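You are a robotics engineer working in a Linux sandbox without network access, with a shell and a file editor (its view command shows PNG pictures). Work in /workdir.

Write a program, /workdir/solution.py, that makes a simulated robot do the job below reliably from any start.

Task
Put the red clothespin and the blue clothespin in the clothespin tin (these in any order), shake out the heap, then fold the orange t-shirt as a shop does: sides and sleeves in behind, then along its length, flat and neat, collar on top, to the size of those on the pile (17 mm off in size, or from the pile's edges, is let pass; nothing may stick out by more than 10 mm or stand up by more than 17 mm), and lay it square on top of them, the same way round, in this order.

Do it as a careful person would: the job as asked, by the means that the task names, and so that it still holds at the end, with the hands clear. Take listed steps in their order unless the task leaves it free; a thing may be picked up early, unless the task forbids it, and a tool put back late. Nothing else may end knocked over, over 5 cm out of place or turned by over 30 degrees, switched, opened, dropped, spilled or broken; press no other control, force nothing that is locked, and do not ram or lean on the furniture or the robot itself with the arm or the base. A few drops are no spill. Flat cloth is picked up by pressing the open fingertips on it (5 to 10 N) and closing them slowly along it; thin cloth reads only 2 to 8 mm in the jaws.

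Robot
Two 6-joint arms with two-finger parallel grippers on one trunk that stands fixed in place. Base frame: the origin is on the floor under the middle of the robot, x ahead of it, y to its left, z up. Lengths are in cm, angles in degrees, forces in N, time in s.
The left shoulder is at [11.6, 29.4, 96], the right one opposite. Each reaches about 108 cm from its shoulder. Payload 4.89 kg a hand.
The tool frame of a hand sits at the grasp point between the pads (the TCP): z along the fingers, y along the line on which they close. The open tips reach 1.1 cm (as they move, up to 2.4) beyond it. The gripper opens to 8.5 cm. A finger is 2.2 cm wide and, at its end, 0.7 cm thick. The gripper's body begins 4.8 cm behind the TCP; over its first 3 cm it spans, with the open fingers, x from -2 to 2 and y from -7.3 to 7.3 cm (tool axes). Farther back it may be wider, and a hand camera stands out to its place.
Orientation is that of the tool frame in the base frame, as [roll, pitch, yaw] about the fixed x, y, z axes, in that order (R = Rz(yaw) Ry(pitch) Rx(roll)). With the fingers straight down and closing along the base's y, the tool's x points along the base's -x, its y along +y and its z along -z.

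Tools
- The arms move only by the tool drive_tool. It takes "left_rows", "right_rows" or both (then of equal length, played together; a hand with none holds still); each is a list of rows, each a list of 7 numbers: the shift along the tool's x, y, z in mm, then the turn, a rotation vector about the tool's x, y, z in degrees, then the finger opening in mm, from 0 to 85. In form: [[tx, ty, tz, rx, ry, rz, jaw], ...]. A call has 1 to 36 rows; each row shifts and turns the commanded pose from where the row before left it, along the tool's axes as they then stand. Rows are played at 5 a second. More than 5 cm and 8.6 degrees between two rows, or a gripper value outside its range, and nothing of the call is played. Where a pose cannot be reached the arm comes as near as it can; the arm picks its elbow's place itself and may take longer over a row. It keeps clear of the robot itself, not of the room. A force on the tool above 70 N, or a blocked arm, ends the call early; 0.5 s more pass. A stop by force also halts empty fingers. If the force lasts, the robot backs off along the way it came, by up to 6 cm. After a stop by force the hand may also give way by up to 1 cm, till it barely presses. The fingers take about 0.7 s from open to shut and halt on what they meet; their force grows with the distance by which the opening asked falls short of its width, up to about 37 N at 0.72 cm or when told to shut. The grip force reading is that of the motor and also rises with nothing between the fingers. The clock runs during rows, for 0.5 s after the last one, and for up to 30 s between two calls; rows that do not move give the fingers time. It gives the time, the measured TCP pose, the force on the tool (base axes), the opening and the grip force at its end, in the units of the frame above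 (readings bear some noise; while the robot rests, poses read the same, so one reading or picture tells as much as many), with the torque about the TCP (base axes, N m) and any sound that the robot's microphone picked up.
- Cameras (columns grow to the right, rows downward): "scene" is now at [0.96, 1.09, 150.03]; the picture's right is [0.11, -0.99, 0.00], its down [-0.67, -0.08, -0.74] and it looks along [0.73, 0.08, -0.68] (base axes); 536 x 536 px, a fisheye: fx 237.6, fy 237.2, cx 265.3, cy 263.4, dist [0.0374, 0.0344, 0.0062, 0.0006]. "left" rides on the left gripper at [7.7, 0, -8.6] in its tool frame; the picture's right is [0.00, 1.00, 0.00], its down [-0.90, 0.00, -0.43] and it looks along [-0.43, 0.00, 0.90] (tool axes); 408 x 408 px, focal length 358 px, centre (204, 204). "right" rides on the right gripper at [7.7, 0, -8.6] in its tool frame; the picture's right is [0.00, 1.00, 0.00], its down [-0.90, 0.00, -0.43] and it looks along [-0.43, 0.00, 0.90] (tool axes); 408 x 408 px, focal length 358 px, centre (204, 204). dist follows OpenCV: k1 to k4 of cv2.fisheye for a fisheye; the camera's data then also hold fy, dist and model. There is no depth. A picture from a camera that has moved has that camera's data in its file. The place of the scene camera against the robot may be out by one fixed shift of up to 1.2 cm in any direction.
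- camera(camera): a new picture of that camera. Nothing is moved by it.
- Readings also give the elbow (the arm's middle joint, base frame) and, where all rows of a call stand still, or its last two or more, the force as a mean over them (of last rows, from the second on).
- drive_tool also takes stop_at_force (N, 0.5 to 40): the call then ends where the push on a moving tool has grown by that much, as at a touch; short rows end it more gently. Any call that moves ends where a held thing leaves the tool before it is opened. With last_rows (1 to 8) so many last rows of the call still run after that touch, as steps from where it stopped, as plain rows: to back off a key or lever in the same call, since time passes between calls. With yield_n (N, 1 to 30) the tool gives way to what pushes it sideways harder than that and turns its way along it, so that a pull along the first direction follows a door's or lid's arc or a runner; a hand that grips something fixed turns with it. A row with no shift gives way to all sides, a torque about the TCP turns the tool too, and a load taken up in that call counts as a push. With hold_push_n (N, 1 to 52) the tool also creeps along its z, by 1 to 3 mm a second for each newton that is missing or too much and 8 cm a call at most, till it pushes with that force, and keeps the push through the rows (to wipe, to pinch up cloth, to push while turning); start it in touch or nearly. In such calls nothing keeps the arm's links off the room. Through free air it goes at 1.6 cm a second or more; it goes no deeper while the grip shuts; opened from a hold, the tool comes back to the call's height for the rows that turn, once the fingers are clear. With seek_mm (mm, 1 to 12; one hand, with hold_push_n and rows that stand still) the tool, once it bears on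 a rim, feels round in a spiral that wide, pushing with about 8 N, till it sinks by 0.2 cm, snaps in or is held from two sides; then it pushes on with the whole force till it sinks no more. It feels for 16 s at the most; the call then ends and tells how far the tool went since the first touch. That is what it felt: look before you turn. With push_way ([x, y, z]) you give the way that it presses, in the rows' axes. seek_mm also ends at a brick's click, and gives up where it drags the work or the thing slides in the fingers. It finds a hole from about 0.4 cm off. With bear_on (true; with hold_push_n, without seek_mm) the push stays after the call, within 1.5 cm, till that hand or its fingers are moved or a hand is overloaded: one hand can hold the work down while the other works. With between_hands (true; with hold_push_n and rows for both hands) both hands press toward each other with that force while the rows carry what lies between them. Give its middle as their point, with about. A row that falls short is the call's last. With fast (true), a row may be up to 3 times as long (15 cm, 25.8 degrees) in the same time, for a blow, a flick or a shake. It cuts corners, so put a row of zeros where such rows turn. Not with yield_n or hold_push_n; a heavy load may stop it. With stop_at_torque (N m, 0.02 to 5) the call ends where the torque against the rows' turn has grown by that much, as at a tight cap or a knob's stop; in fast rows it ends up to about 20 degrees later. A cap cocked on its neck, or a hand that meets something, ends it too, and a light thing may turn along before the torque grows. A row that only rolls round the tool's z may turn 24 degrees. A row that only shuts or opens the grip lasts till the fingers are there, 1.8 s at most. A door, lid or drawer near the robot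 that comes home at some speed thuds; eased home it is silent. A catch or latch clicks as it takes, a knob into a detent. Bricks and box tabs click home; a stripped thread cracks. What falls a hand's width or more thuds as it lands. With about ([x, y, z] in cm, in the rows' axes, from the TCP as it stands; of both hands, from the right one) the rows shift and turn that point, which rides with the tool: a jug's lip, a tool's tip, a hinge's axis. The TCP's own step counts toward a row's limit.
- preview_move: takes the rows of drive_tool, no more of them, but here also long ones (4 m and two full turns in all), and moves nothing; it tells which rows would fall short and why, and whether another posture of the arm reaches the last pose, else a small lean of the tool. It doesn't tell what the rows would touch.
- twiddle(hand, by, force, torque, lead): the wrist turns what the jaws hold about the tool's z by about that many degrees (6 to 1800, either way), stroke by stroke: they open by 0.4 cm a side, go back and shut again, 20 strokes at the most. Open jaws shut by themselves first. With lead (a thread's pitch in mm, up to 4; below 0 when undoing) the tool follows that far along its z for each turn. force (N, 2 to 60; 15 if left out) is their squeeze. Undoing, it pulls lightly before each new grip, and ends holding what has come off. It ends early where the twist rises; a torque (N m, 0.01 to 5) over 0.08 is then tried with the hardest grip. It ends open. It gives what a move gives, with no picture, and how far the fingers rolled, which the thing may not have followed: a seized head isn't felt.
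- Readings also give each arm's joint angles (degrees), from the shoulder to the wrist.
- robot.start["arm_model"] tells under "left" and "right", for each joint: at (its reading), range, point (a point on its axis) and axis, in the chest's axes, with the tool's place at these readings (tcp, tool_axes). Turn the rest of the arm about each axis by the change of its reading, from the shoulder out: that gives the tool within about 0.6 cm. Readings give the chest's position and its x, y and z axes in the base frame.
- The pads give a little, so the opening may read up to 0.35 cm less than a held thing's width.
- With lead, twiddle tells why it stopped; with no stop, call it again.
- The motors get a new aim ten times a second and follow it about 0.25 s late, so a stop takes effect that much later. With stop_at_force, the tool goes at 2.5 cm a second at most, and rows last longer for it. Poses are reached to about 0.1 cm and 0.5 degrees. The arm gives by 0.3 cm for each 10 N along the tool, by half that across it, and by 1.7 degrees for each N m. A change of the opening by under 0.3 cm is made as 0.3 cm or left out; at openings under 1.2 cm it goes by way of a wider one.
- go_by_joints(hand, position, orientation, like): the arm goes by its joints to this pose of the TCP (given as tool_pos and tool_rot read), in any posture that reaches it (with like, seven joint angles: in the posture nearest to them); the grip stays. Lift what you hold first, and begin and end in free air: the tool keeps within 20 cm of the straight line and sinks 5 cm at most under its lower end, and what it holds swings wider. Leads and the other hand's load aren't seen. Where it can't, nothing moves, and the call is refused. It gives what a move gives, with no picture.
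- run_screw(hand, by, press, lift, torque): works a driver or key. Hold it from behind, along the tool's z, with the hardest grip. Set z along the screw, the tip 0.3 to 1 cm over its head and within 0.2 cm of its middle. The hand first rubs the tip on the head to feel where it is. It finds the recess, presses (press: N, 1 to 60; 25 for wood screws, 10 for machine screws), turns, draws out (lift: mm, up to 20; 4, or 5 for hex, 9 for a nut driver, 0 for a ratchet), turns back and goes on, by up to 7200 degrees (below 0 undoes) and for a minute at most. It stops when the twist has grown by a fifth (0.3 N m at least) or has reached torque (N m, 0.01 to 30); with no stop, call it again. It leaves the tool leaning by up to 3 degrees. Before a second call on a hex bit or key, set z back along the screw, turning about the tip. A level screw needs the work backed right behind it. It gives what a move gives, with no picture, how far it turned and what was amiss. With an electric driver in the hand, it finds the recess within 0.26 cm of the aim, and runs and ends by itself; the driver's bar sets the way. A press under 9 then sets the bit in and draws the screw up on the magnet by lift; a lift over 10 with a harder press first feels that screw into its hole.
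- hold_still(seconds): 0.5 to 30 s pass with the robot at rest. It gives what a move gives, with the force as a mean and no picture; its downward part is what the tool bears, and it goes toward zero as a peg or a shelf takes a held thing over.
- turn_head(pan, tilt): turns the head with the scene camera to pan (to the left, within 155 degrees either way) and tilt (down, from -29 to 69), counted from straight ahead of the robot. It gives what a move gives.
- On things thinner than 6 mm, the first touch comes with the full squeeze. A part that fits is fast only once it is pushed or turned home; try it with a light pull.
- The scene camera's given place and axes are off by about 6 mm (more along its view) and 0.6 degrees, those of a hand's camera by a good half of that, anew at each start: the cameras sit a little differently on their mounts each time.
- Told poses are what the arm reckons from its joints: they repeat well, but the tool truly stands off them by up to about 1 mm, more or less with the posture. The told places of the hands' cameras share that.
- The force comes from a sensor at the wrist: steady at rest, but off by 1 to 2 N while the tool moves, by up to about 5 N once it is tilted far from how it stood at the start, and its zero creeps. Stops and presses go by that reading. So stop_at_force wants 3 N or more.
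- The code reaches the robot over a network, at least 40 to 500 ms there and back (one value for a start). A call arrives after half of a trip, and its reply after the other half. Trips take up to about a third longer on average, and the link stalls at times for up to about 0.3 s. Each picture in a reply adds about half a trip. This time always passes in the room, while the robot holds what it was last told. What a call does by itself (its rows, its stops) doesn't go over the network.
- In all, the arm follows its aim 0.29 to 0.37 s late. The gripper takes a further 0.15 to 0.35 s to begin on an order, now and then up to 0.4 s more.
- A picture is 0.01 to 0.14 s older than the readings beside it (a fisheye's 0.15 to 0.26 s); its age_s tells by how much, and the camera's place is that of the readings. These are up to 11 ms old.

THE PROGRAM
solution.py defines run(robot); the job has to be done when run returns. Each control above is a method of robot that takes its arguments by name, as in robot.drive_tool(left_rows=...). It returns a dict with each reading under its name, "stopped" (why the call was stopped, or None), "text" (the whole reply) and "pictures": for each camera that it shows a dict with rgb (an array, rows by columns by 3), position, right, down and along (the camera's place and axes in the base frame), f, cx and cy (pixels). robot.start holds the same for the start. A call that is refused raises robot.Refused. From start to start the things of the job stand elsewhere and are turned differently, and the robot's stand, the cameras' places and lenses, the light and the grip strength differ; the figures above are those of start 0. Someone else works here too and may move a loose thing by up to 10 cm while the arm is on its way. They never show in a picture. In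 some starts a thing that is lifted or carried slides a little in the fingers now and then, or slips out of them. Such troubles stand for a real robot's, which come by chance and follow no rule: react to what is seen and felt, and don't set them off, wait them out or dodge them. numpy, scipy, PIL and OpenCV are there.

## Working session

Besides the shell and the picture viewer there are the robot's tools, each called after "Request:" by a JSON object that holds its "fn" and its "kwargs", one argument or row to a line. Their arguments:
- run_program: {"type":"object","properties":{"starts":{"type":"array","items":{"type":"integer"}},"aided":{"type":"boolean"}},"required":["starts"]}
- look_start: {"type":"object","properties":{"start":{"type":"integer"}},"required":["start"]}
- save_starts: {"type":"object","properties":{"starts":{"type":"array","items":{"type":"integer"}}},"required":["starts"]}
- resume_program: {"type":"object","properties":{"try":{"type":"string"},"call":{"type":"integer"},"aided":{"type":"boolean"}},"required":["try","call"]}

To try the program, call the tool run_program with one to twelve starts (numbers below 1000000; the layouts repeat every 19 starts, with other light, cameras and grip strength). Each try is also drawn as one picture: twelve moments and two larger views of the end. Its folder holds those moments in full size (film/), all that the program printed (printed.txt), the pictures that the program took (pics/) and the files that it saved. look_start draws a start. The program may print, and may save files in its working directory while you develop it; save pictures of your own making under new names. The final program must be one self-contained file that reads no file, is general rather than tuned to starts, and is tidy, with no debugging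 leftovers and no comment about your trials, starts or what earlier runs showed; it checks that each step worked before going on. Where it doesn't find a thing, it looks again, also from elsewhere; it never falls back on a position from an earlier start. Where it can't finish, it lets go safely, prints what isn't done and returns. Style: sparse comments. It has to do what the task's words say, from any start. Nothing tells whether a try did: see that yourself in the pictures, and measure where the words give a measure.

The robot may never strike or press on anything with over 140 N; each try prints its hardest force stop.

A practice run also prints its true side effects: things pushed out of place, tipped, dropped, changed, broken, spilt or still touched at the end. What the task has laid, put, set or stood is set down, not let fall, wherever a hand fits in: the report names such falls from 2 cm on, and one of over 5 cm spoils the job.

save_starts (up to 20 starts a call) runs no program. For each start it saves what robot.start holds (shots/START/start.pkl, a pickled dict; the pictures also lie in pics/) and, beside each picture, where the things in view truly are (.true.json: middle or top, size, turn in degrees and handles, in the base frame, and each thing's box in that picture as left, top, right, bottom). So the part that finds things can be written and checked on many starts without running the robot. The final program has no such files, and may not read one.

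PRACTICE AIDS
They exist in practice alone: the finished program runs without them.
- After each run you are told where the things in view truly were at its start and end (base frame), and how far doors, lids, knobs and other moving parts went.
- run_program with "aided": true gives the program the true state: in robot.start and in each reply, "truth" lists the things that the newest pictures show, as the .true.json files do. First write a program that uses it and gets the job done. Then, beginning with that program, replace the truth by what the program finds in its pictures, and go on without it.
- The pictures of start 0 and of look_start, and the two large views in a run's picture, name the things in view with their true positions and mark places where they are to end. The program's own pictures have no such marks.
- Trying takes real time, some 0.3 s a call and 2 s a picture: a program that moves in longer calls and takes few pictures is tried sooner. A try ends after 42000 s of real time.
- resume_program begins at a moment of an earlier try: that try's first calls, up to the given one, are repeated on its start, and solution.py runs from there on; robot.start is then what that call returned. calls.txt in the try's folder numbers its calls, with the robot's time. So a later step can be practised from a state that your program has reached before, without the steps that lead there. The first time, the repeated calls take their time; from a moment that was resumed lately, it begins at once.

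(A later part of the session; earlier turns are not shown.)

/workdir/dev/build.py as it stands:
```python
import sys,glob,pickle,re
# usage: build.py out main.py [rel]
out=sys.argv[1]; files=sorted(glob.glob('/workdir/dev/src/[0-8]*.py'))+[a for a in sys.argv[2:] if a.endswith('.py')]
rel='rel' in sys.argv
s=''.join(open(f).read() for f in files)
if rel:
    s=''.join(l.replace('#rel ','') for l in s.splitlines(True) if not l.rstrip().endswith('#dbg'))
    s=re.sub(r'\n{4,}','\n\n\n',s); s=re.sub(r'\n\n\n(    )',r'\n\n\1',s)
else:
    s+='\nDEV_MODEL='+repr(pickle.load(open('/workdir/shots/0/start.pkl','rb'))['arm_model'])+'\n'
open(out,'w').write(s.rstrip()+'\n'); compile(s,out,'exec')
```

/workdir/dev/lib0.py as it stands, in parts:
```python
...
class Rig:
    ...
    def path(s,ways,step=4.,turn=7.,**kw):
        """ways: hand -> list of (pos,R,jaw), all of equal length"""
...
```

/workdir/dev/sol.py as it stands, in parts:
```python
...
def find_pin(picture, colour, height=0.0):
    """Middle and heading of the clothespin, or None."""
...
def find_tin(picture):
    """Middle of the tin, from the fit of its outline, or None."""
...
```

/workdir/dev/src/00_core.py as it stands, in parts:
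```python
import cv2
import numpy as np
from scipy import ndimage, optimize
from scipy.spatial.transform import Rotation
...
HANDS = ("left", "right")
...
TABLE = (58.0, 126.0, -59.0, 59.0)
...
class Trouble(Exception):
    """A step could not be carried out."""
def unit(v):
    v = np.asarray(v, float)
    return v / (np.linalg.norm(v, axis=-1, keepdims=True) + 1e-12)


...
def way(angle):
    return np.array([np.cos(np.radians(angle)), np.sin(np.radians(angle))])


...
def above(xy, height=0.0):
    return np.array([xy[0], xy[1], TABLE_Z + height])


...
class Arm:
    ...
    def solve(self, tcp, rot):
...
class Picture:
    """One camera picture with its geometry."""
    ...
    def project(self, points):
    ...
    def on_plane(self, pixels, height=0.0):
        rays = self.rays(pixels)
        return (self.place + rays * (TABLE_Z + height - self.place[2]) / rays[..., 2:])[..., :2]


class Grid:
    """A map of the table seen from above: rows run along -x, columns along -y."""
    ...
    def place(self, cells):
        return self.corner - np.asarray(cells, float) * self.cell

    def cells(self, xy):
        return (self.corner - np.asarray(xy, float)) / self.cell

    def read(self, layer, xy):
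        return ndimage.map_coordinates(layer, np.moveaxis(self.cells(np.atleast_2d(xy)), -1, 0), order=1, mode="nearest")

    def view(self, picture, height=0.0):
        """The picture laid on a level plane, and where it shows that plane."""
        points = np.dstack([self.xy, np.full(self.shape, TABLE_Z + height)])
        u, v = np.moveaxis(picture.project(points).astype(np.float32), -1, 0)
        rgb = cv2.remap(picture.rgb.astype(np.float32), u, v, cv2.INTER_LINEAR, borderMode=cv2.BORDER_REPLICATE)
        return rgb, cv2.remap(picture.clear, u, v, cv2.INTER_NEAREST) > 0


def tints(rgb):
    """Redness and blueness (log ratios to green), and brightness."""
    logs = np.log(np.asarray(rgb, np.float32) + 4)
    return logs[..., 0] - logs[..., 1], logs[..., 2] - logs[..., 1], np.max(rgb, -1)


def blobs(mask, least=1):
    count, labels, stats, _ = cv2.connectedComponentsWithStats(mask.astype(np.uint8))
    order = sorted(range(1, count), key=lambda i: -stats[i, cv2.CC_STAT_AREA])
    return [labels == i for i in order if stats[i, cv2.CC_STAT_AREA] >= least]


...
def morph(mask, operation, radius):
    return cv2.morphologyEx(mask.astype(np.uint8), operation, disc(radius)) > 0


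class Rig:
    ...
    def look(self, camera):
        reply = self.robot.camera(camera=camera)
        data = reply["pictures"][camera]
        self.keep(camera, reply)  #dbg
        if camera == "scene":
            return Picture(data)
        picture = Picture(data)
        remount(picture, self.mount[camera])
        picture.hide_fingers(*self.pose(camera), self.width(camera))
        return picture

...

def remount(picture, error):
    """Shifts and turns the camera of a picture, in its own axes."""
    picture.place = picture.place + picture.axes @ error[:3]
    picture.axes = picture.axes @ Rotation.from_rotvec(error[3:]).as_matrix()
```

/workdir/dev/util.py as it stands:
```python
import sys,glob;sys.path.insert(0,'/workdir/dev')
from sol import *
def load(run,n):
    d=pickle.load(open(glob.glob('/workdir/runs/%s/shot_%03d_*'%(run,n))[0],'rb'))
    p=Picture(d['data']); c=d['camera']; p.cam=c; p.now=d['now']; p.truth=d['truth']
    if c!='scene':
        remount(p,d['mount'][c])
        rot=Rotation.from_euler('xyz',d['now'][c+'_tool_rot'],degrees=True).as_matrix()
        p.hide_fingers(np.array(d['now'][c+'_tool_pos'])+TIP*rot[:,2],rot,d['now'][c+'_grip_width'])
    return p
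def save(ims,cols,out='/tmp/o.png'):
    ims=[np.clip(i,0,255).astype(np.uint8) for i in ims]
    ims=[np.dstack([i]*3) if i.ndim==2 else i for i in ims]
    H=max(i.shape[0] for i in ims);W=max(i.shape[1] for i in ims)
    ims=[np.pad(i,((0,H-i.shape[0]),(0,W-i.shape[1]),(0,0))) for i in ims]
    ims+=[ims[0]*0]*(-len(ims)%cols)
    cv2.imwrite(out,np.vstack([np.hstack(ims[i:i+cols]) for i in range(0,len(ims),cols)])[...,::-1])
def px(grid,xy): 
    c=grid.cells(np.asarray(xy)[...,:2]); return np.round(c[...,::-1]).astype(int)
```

View /tmp/o.png

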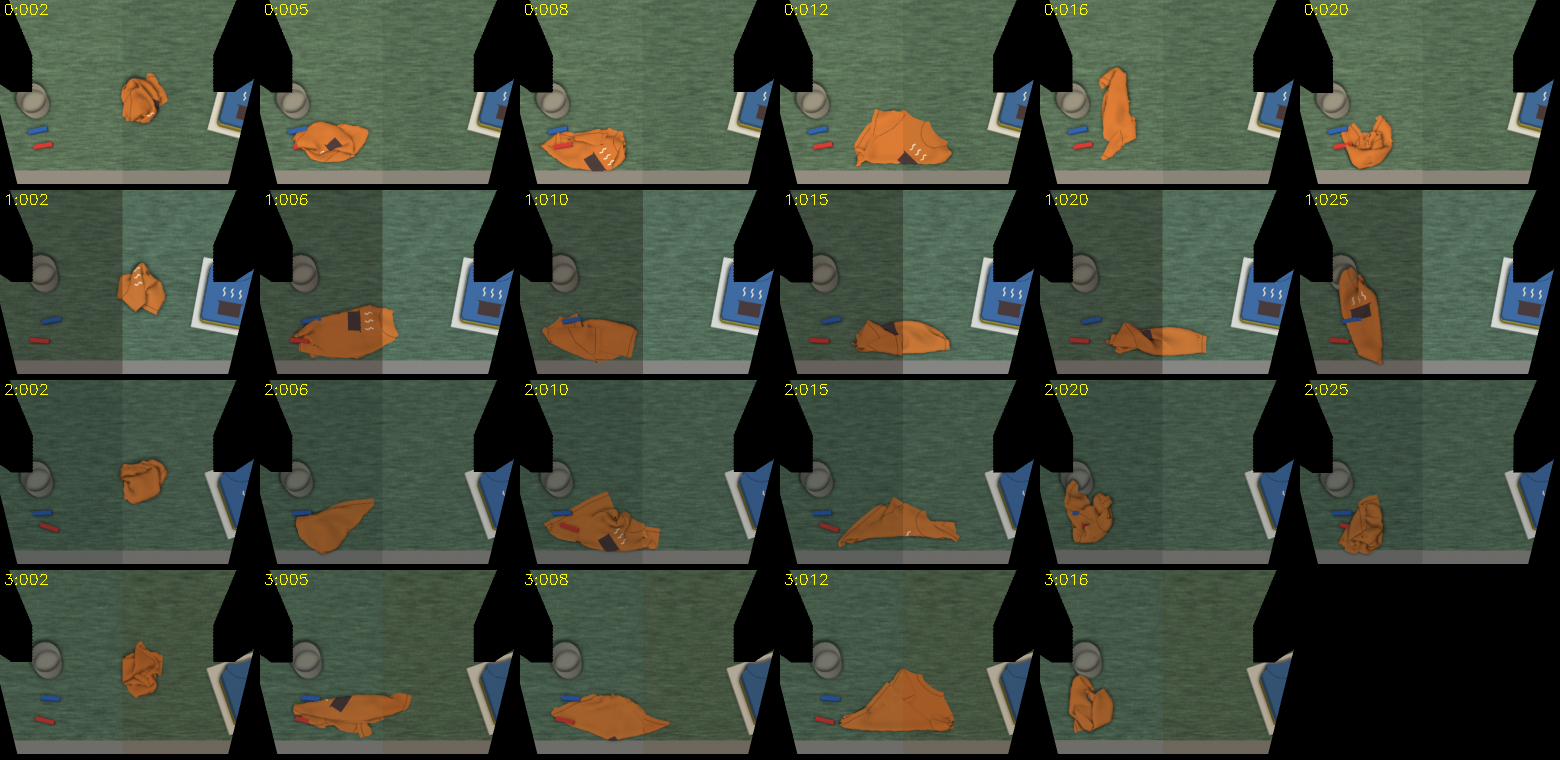

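```bash
cd /workdir; cat > dev/src/05_calib.py <<'E'


def table_matches(first, second):
    """Pixels of the same spots of the table's grain in two pictures."""
    grid = Grid(cell=0.1)
    maps, bare = [], np.ones(grid.shape, bool)
    for picture in (first, second):
        rgb, seen = grid.view(picture)
        red, blue, _ = tints(cv2.blur(rgb, (5, 5)))
        if not seen.any():
            return np.zeros((2, 0, 2))
        bare &= seen & morph(np.hypot(red - np.median(red[seen]), blue - np.median(blue[seen])) < 0.1, cv2.MORPH_CLOSE, 4)
        logs = np.log(rgb.mean(-1) + 4)
        maps.append(cv2.GaussianBlur(logs, (0, 0), 1.2) - cv2.GaussianBlur(logs, (0, 0), 6))
    half, search = 20, 18
    usable = ndimage.minimum_filter(bare, 2 * half + 17, mode="constant")
    spots = []
    for r, c in np.argwhere(usable[::15, ::15]) * 15:
        far = half + search
        window = maps[1][max(r - far, 0):r + far + 1, max(c - far, 0):c + far + 1]
        if window.shape != (2 * far + 1,) * 2:
            continue
        score = cv2.matchTemplate(window, maps[0][r - half:r + half + 1, c - half:c + half + 1], cv2.TM_CCOEFF_NORMED)
        i, j = np.unravel_index(score.argmax(), score.shape)
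        if score[i, j] > 0.7 and 0 < i < 2 * search and 0 < j < 2 * search:
            fine = [(a - b) / (2 * (a + b - 2 * top) - 1e-9) for a, top, b in (score[i - 1:i + 2, j], score[i, j - 1:j + 2])]
            moved = np.array([r + i - search, c + j - search]) + fine
            spots.append((first.project(above(grid.place((r, c)))), second.project(above(grid.place(moved)))))
    return np.array(spots).reshape(-1, 2, 2).swapaxes(0, 1)


def mount_error(pictures):
    """How a hand camera sits on its mount, from pictures of the table taken at several poses."""
    pairs = [(a, b, *table_matches(a, b)) for a, b in itertools.combinations(pictures, 2)]
    usual = np.array([0.35, 0.35, 0.5, 0.006, 0.006, 0.006])

    def misses(error):
        apart = [remounted(a, error).on_plane(here) - remounted(b, error).on_plane(there) for a, b, here, there in pairs]
        return np.r_[np.vstack(apart).ravel() / 0.04, error / usual]

    fit = optimize.least_squares(misses, np.zeros(6), x_scale=usual, loss="soft_l1")
    print("calib", [len(p[2]) for p in pairs], (fit.x / usual).round(2), np.median(np.abs(fit.fun)) * 0.04)  #dbg
    return fit.x
E
python3 - <<'E'
s=open('/workdir/dev/src/00_core.py').read()
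s=s.replace("import cv2\n","import copy\nimport itertools\n\nimport cv2\n",1)
s=s[:s.index('def remount(')]+'''def remounted(picture, error):
    """The picture with its camera shifted and turned, in the camera's own axes."""
    moved = copy.copy(picture)
    moved.place = picture.place + picture.axes @ error[:3]
    moved.axes = picture.axes @ Rotation.from_rotvec(error[3:]).as_matrix()
    return moved
'''
s=s.replace('''        picture = Picture(data)
        remount(picture, self.mount[camera])
''','''        picture = remounted(Picture(data), self.mount[camera])
''')
open('/workdir/dev/src/00_core.py','w').write(s)
s=open('/workdir/dev/util.py').read().replace("remount(p,d['mount'][c])","p=remounted(p,d['mount'][c])")
open('/workdir/dev/util.py','w').write(s)
E
python3 dev/build.py dev/sol.py; cat > /tmp/a.py <<'E'
import sys;sys.path.insert(0,'/workdir/dev')
from util import *
M={}
for r in range(12):
    run='004_start%d'%r; P=[load(run,n) for n in range(8)]; t=time.time()
    M[r]={h:mount_error([p for p in P if p.cam==h]) for h in HANDS}
    p=load(run,15 if r==0 else 9)
    f=lambda p:(find_pin(p,'blue')[0]-p.truth['blue clothespin']['centre'][:2]).round(2) if find_pin(p,'blue') else None
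    g=lambda p:(find_tin(p)-p.truth['clothespin tin']['centre'][:2]).round(2)
    q=remounted(p,M[r]['left']); print(r,f(p),f(q),g(p),g(q),round(time.time()-t,1))
pickle.dump(M,open('/workdir/dev/mounts.pkl','wb'))
E
python3 /tmp/a.py
```

```text
calib [99, 71, 68, 71, 62, 61] [0.04 0.33 1.21 0.42 0.06 1.31] 0.017035130780195473
calib [76, 99, 59, 61, 52, 55] [-1.12  0.39  0.11  1.47  0.57 -1.39] 0.020375730924087954
0 [-0.44 -0.17] [-0.2   0.05] [-0.2   0.07] [-0.07 -0.08] 3.6
calib [101, 74, 70, 69, 60, 62] [-1.08 -0.19  0.08  0.43  1.91 -2.44] 0.013066994757176431
calib [84, 123, 60, 74, 54, 58] [ 0.02 -0.11  0.31 -0.57  0.52 -1.23] 0.01734998511167163
1 [0.16 0.12] [ 0.04 -0.07] [0.3  0.27] [0.17 0.28] 3.7
calib [94, 70, 61, 76, 64, 61] [-0.02 -0.09 -0.4   1.04 -0.49 -1.29] 0.022245672632159597
calib [68, 98, 56, 71, 56, 54] [ 0.26 -0.37  1.58 -0.63 -1.01  2.67] 0.022799967064663917
2 [0.46 0.28] [0.12 0.06] [0.45 0.32] [0.2 0.2] 3.6
calib [102, 87, 75, 84, 67, 68] [ 0.22  0.12 -0.25 -0.74  1.7   0.1 ] 0.011138567922856168
calib [107, 116, 64, 76, 58, 60] [ 1.69 -0.26 -0.25  0.37  0.05  1.43] 0.01876448414962084
3 [-0.16 -0.39] [-0.01  0.06] [-0.22 -0.28] [0.02 0.13] 3.5
calib [105, 82, 69, 81, 62, 64] [ 0.09 -0.81 -0.26 -0.42  0.71 -1.09] 0.012544501058240343
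calib [116, 116, 65, 79, 59, 61] [-0.89 -1.66  1.08 -1.18  0.99  1.51] 0.01960166889812598
4 [-0.02 -0.11] [-0.23 -0.03] [ 0.   -0.17] [-0.13  0.1 ] 3.4
calib [93, 87, 73, 73, 65, 68] [-0.22 -0.32  1.12  0.22 -0.35 -0.74] 0.013721879786096736
calib [103, 107, 69, 76, 61, 63] [-1.02 -0.1   0.61  0.45  0.58  1.39] 0.02326788502533041
5 [-0.15  0.36] [-0.03  0.21] [0.18 0.45] [0.05 0.17] 3.4
calib [96, 64, 59, 67, 55, 57] [ 0.68  0.55  0.08  1.5   1.05 -0.72] 0.020665775868096148
calib [66, 95, 50, 58, 51, 54] [ 1.17  0.14  0.51  0.39 -0.9   1.08] 0.014363320458244289
6 [ 0.12 -0.62] [-0.01 -0.17] [ 0.2  -0.52] [-0.07  0.  ] 3.4
calib [87, 64, 60, 59, 53, 54] [ 0.95 -0.6   0.19  0.77 -0.49 -1.41] 0.023532502192082916
calib [105, 107, 56, 69, 55, 56] [-0.71  0.24  2.5  -0.33 -0.14  0.21] 0.029432054273279107
7 [ 0.26 -0.3 ] [-0.08 -0.15] [ 0.45 -0.18] [ 0.02 -0.05] 3.3
calib [86, 75, 65, 65, 60, 67] [ 0.66 -0.74 -0.23  1.02 -1.13  1.89] 0.020805357020783788
calib [95, 112, 70, 76, 62, 63] [ 1.17  0.29 -0.85  0.64  0.05  1.39] 0.0166629965916405
8 [ 0.6  -0.36] [ 0.06 -0.13] [ 0.63 -0.27] [ 0.1  -0.28] 3.3
calib [94, 83, 73, 75, 66, 67] [ 0.24 -0.23 -0.8   0.48  0.97 -0.03] 0.017748644720676054
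calib [108, 117, 61, 76, 54, 57] [ 0.7   0.05 -0.04  0.58  1.34 -2.2 ] 0.019266599416830843
9 [ 0.18 -0.25] [-0.19  0.13] [ 0.12 -0.1 ] [-0.12  0.18] 3.3
calib [99, 89, 74, 72, 63, 67] [-0.72 -0.16  0.24  0.69  0.06 -0.5 ] 0.01258528401211123
calib [49, 84, 45, 50, 46, 48] [-0.8  -0.77 -0.33 -0.37  0.57  0.59] 0.01837557298922121
10 [0.07 0.28] [-0.08  0.05] [0.12 0.33] [-0.17  0.17] 3.2
calib [64, 73, 62, 62, 58, 57] [-0.8  -0.01 -1.54 -1.14  1.69 -1.38] 0.026817742768168173
calib [90, 112, 62, 74, 64, 57] [ 0.12  0.5   1.26 -0.66  0.94 -0.78] 0.02272585487008172
11 [0.08 0.01] [ 0.02 -0.06] [-0.2   0.13] [0.08 0.27] 3.3
```

```bash
cd /workdir; git init -q dev 2>/dev/null; mv dev/src/20_handle.py dev/old_handle.py; cat > dev/src/20_sight.py <<'E'


# Half the shirt's outline: along it from the hem, and across from its middle.
HEM, ARMPIT, CUFF_LOW, CUFF, SHOULDER, COLLAR_BASE, COLLAR = np.array(
    [(0, 16), (24.8, 16), (22.5, 19.2), (30.4, 25.7), (38.4, 14.7), (42, 7.2), (43.4, 6)])
HALF = np.array([(0, 0), HEM, ARMPIT, CUFF_LOW, CUFF, SHOULDER, COLLAR_BASE, COLLAR, (42.3, 3.5), (41.9, 0)])


def square_to(v):
    """The direction a quarter turn to the left."""
    return np.stack([-v[..., 1], v[..., 0]], -1)


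def placed(points, pose):
    along = way(pose[2])
    return pose[:2] + np.asarray(points, float) @ np.array([along, square_to(along)])


def local(points, pose):
    along = way(pose[2])
    return (np.asarray(points, float) - pose[:2]) @ np.array([along, square_to(along)]).T


def resampled(loop, spacing, smooth=1):
    """Evenly spaced points of a closed line, with their outward normals."""
    loop = loop if cv2.contourArea(loop.astype(np.float32), True) > 0 else loop[::-1]
    loop = np.vstack([loop, loop[:1]])
    run = np.r_[0, np.cumsum(np.linalg.norm(np.diff(loop, axis=0), axis=1))]
    marks = np.arange(spacing / 2, run[-1], spacing)
    points = np.stack([np.interp(marks, run, values) for values in loop.T], -1)
    return points, square_to(unit(np.roll(points, smooth, 0) - np.roll(points, -smooth, 0)))


PATTERN = np.vstack([HALF, HALF[-2:0:-1] * [1, -1]])
PATTERN_AREA = cv2.contourArea(PATTERN.astype(np.float32))
SEAM, SEAM_NORMAL = resampled(PATTERN, 0.8)


def orange(rgb):
    red, blue, _ = tints(rgb)
    return (red > 0.3) & (red - blue > 0.7) & (blue < -0.1 - 0.3 * red)


class Sight:
    """The shirt's outline on a level plane: what every picture that shows a place takes for cloth."""

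    grid = Grid((52, *TABLE[1:]))

    def __init__(self, pictures, height=0.3):
        grid = self.grid
        cloth, plain, shown = np.ones(grid.shape, bool), np.zeros(grid.shape, bool), np.zeros(grid.shape, bool)
        self.rgb = np.zeros((*grid.shape, 3), np.float32)  #dbg
        for picture in pictures:
            rgb, seen = grid.view(picture, height)
            self.rgb[seen] = np.where(shown[seen, None], (self.rgb[seen] + rgb[seen]) / 2, rgb[seen])  #dbg
            rgb = cv2.GaussianBlur(rgb, (0, 0), 0.7)
            dyed = orange(rgb) & seen
            parts = blobs(morph(dyed, cv2.MORPH_OPEN, 2), 25 / grid.cell ** 2)
            near = morph(morph(sum(parts, np.zeros(grid.shape)), cv2.MORPH_CLOSE, 22), cv2.MORPH_DILATE, 2)
            inside = morph(near, cv2.MORPH_ERODE, 3)
            cloth &= ~seen | (near & dyed) | (inside & (tints(rgb)[0] > -0.03))
            plain |= dyed
            shown |= seen
        found = blobs(morph(cloth & shown, cv2.MORPH_OPEN, 1), 60 / grid.cell ** 2)
        if not found:
            raise Trouble("the t-shirt is not in view")
        self.mask = ndimage.binary_fill_holes(found[0])
        self.points = grid.xy[self.mask]
        self.middle, self.area = self.points.mean(0), len(self.points) * grid.cell ** 2
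        self.depth = grid.cell * (ndimage.distance_transform_edt(self.mask) - ndimage.distance_transform_edt(~self.mask))
        self.ink = grid.xy[morph((self.depth > 0.7) & cloth & ~plain, cv2.MORPH_OPEN, 1)]
        self.whole = not (morph(self.mask, cv2.MORPH_DILATE, 2) & ~shown).any()
        loop = max(cv2.findContours(self.mask.astype(np.uint8), cv2.RETR_EXTERNAL, cv2.CHAIN_APPROX_NONE)[0], key=len)
        loop = ndimage.gaussian_filter1d(grid.place(loop[:, 0, ::-1]), 1, axis=0, mode="wrap")
        self.edge, self.normal = resampled(loop, 0.4, 2)
        self.edge += 0.6 * grid.cell * self.normal
        self.tree = spatial.cKDTree(np.c_[self.edge, 2 * self.normal])

    def misfit(self, pose):
        """For each point of the pattern's outline, how far the nearest edge of like direction is, and which."""
        return self.tree.query(np.c_[placed(SEAM, pose), 2 * placed(SEAM_NORMAL, pose * [0, 0, 1])])

    def refined(self, pose):
        for reach in (3, 2, 2, 1.5, 1.2, 1, 1, 1):
            distance, nearest = self.misfit(pose)
            points, normal = placed(SEAM, pose), self.normal[nearest]
            weight = np.exp(-0.5 * (distance / reach) ** 2)[:, None]
            rows = weight * np.c_[normal, np.radians((square_to(points - pose[:2]) * normal).sum(1))]
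            misses = weight[:, 0] * ((self.edge[nearest] - points) * normal).sum(1)
            pose = pose + np.linalg.solve(rows.T @ rows + 0.02 * np.eye(3), rows.T @ misses)
        return pose

    def beyond(self, pose):
        """The area of cloth that lies outside the pattern."""
        corners = np.round(self.grid.cells(placed(PATTERN, pose))[:, ::-1]).astype(np.int32)
        rest = cv2.polylines(cv2.fillPoly(self.mask.astype(np.uint8), [corners], 0), [corners], True, 0, 10)
        return rest.sum() * self.grid.cell ** 2

    def fits(self):
        """Poses (hem's middle, heading to the collar) at which the pattern follows the edge, best first."""
        guesses = []
        for angle in range(0, 360, 6):
            spin = np.array([0, 0, angle])
            i, j = np.nonzero(self.normal[::2] @ placed(SEAM_NORMAL, spin).T > 0.96)
            shifts = self.edge[::2][i] - placed(SEAM, spin)[j] - self.middle
            votes = ndimage.gaussian_filter(np.histogram2d(*shifts.T, 100, [(-50, 50)] * 2)[0], 1)
            peaks = np.argwhere((votes == ndimage.maximum_filter(votes, 7)) & (votes > 0.8 * votes.max()))
            guesses += [(votes[tuple(peak)], np.r_[self.middle + peak - 49.5, angle]) for peak in peaks]
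        scored = []
        for _, pose in sorted(guesses, key=lambda guess: -guess[0])[:30]:
            pose = self.refined(pose)
            if all(np.abs(placed(PATTERN, pose) - placed(PATTERN, other)).max() > 3 for _, other in scored):
                scored.append((0.8 * np.exp(-self.misfit(pose)[0] ** 2).sum() - 0.1 * self.beyond(pose), pose))
        return sorted(scored, key=lambda fit: -fit[0])
E
cat >> dev/util.py <<'E'
MOUNTS=pickle.load(open('/workdir/dev/mounts.pkl','rb'))
def old_sight(r,n):
    return Sight([remounted(p,MOUNTS[r][p.cam]) for p in (load('005_start%d'%r,n-2),load('005_start%d'%r,n-1))])
def draw(s,pose=None,text='',box=(52,116,-22,52),scale=1):
    im=np.clip(s.rgb,0,255).astype(np.uint8).copy(); g=s.grid
    cv2.polylines(im,[px(g,s.edge)],1,(0,255,255),1)
    if pose is not None:
        for p,d in zip(px(g,placed(SEAM,pose)),s.misfit(pose)[0]): cv2.circle(im,tuple(map(int,p)),1,(0,255,0) if d<1 else (255,0,255),-1)
    a,b=px(g,(box[1],box[3])),px(g,(box[0],box[2])); im=cv2.resize(im[a[1]:b[1],a[0]:b[0]],None,fx=scale,fy=scale,interpolation=cv2.INTER_AREA)
    for i,t in enumerate(text.split('\n')): cv2.putText(im,t,(3,14+15*i),0,0.45,(255,255,0),1)
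    return im
E
sed -i 's/from scipy import ndimage, optimize/from scipy import ndimage, optimize, spatial/' dev/src/00_core.py
python3 dev/build.py dev/sol.py; cat > /tmp/a.py <<'E'
import sys;sys.path.insert(0,'/workdir/dev')
from util import *
ims=[];t=time.time();E=[]
for r in range(12):
    for f in sorted(glob.glob('runs/005_start%d/top_*'%r))[3:]:
        n=int(f[-7:-4]); s=old_sight(r,n); F=s.fits()
        ims.append(draw(s,F[0][1],'%d:%d %.0f/%.0f ink %.0f'%(r,n,F[0][0],F[1][0],len(s.ink)*.04),scale=.8,box=(52,108,-22,52)))
        if F[0][0]>45: E.append(local(s.edge,F[0][1]))
print((time.time()-t)/len(ims)); save(ims,6)
im=np.full((1000,700,3),255,np.uint8)
for i in range(0,50): cv2.line(im,(0,950-20*i),(700,950-20*i),(150,)*3 if i%5==0 else (230,)*3); cv2.line(im,(20+20*i,0),(20+20*i,1000),(150,)*3 if i%5==0 else (230,)*3)
for e in E:
    c=tuple(map(int,np.random.randint(0,200,3)))
    for u,v in e: cv2.circle(im,(int(20+20*abs(v)),int(950-20*u)),1,c,-1)
cv2.polylines(im,[np.int32(np.c_[20+20*HALF[:,1],950-20*HALF[:,0]])],0,(255,0,0),1); save([im],1,'/tmp/p.png')
E
python3 /tmp/a.py
```

```text
0.2011417481634352
```

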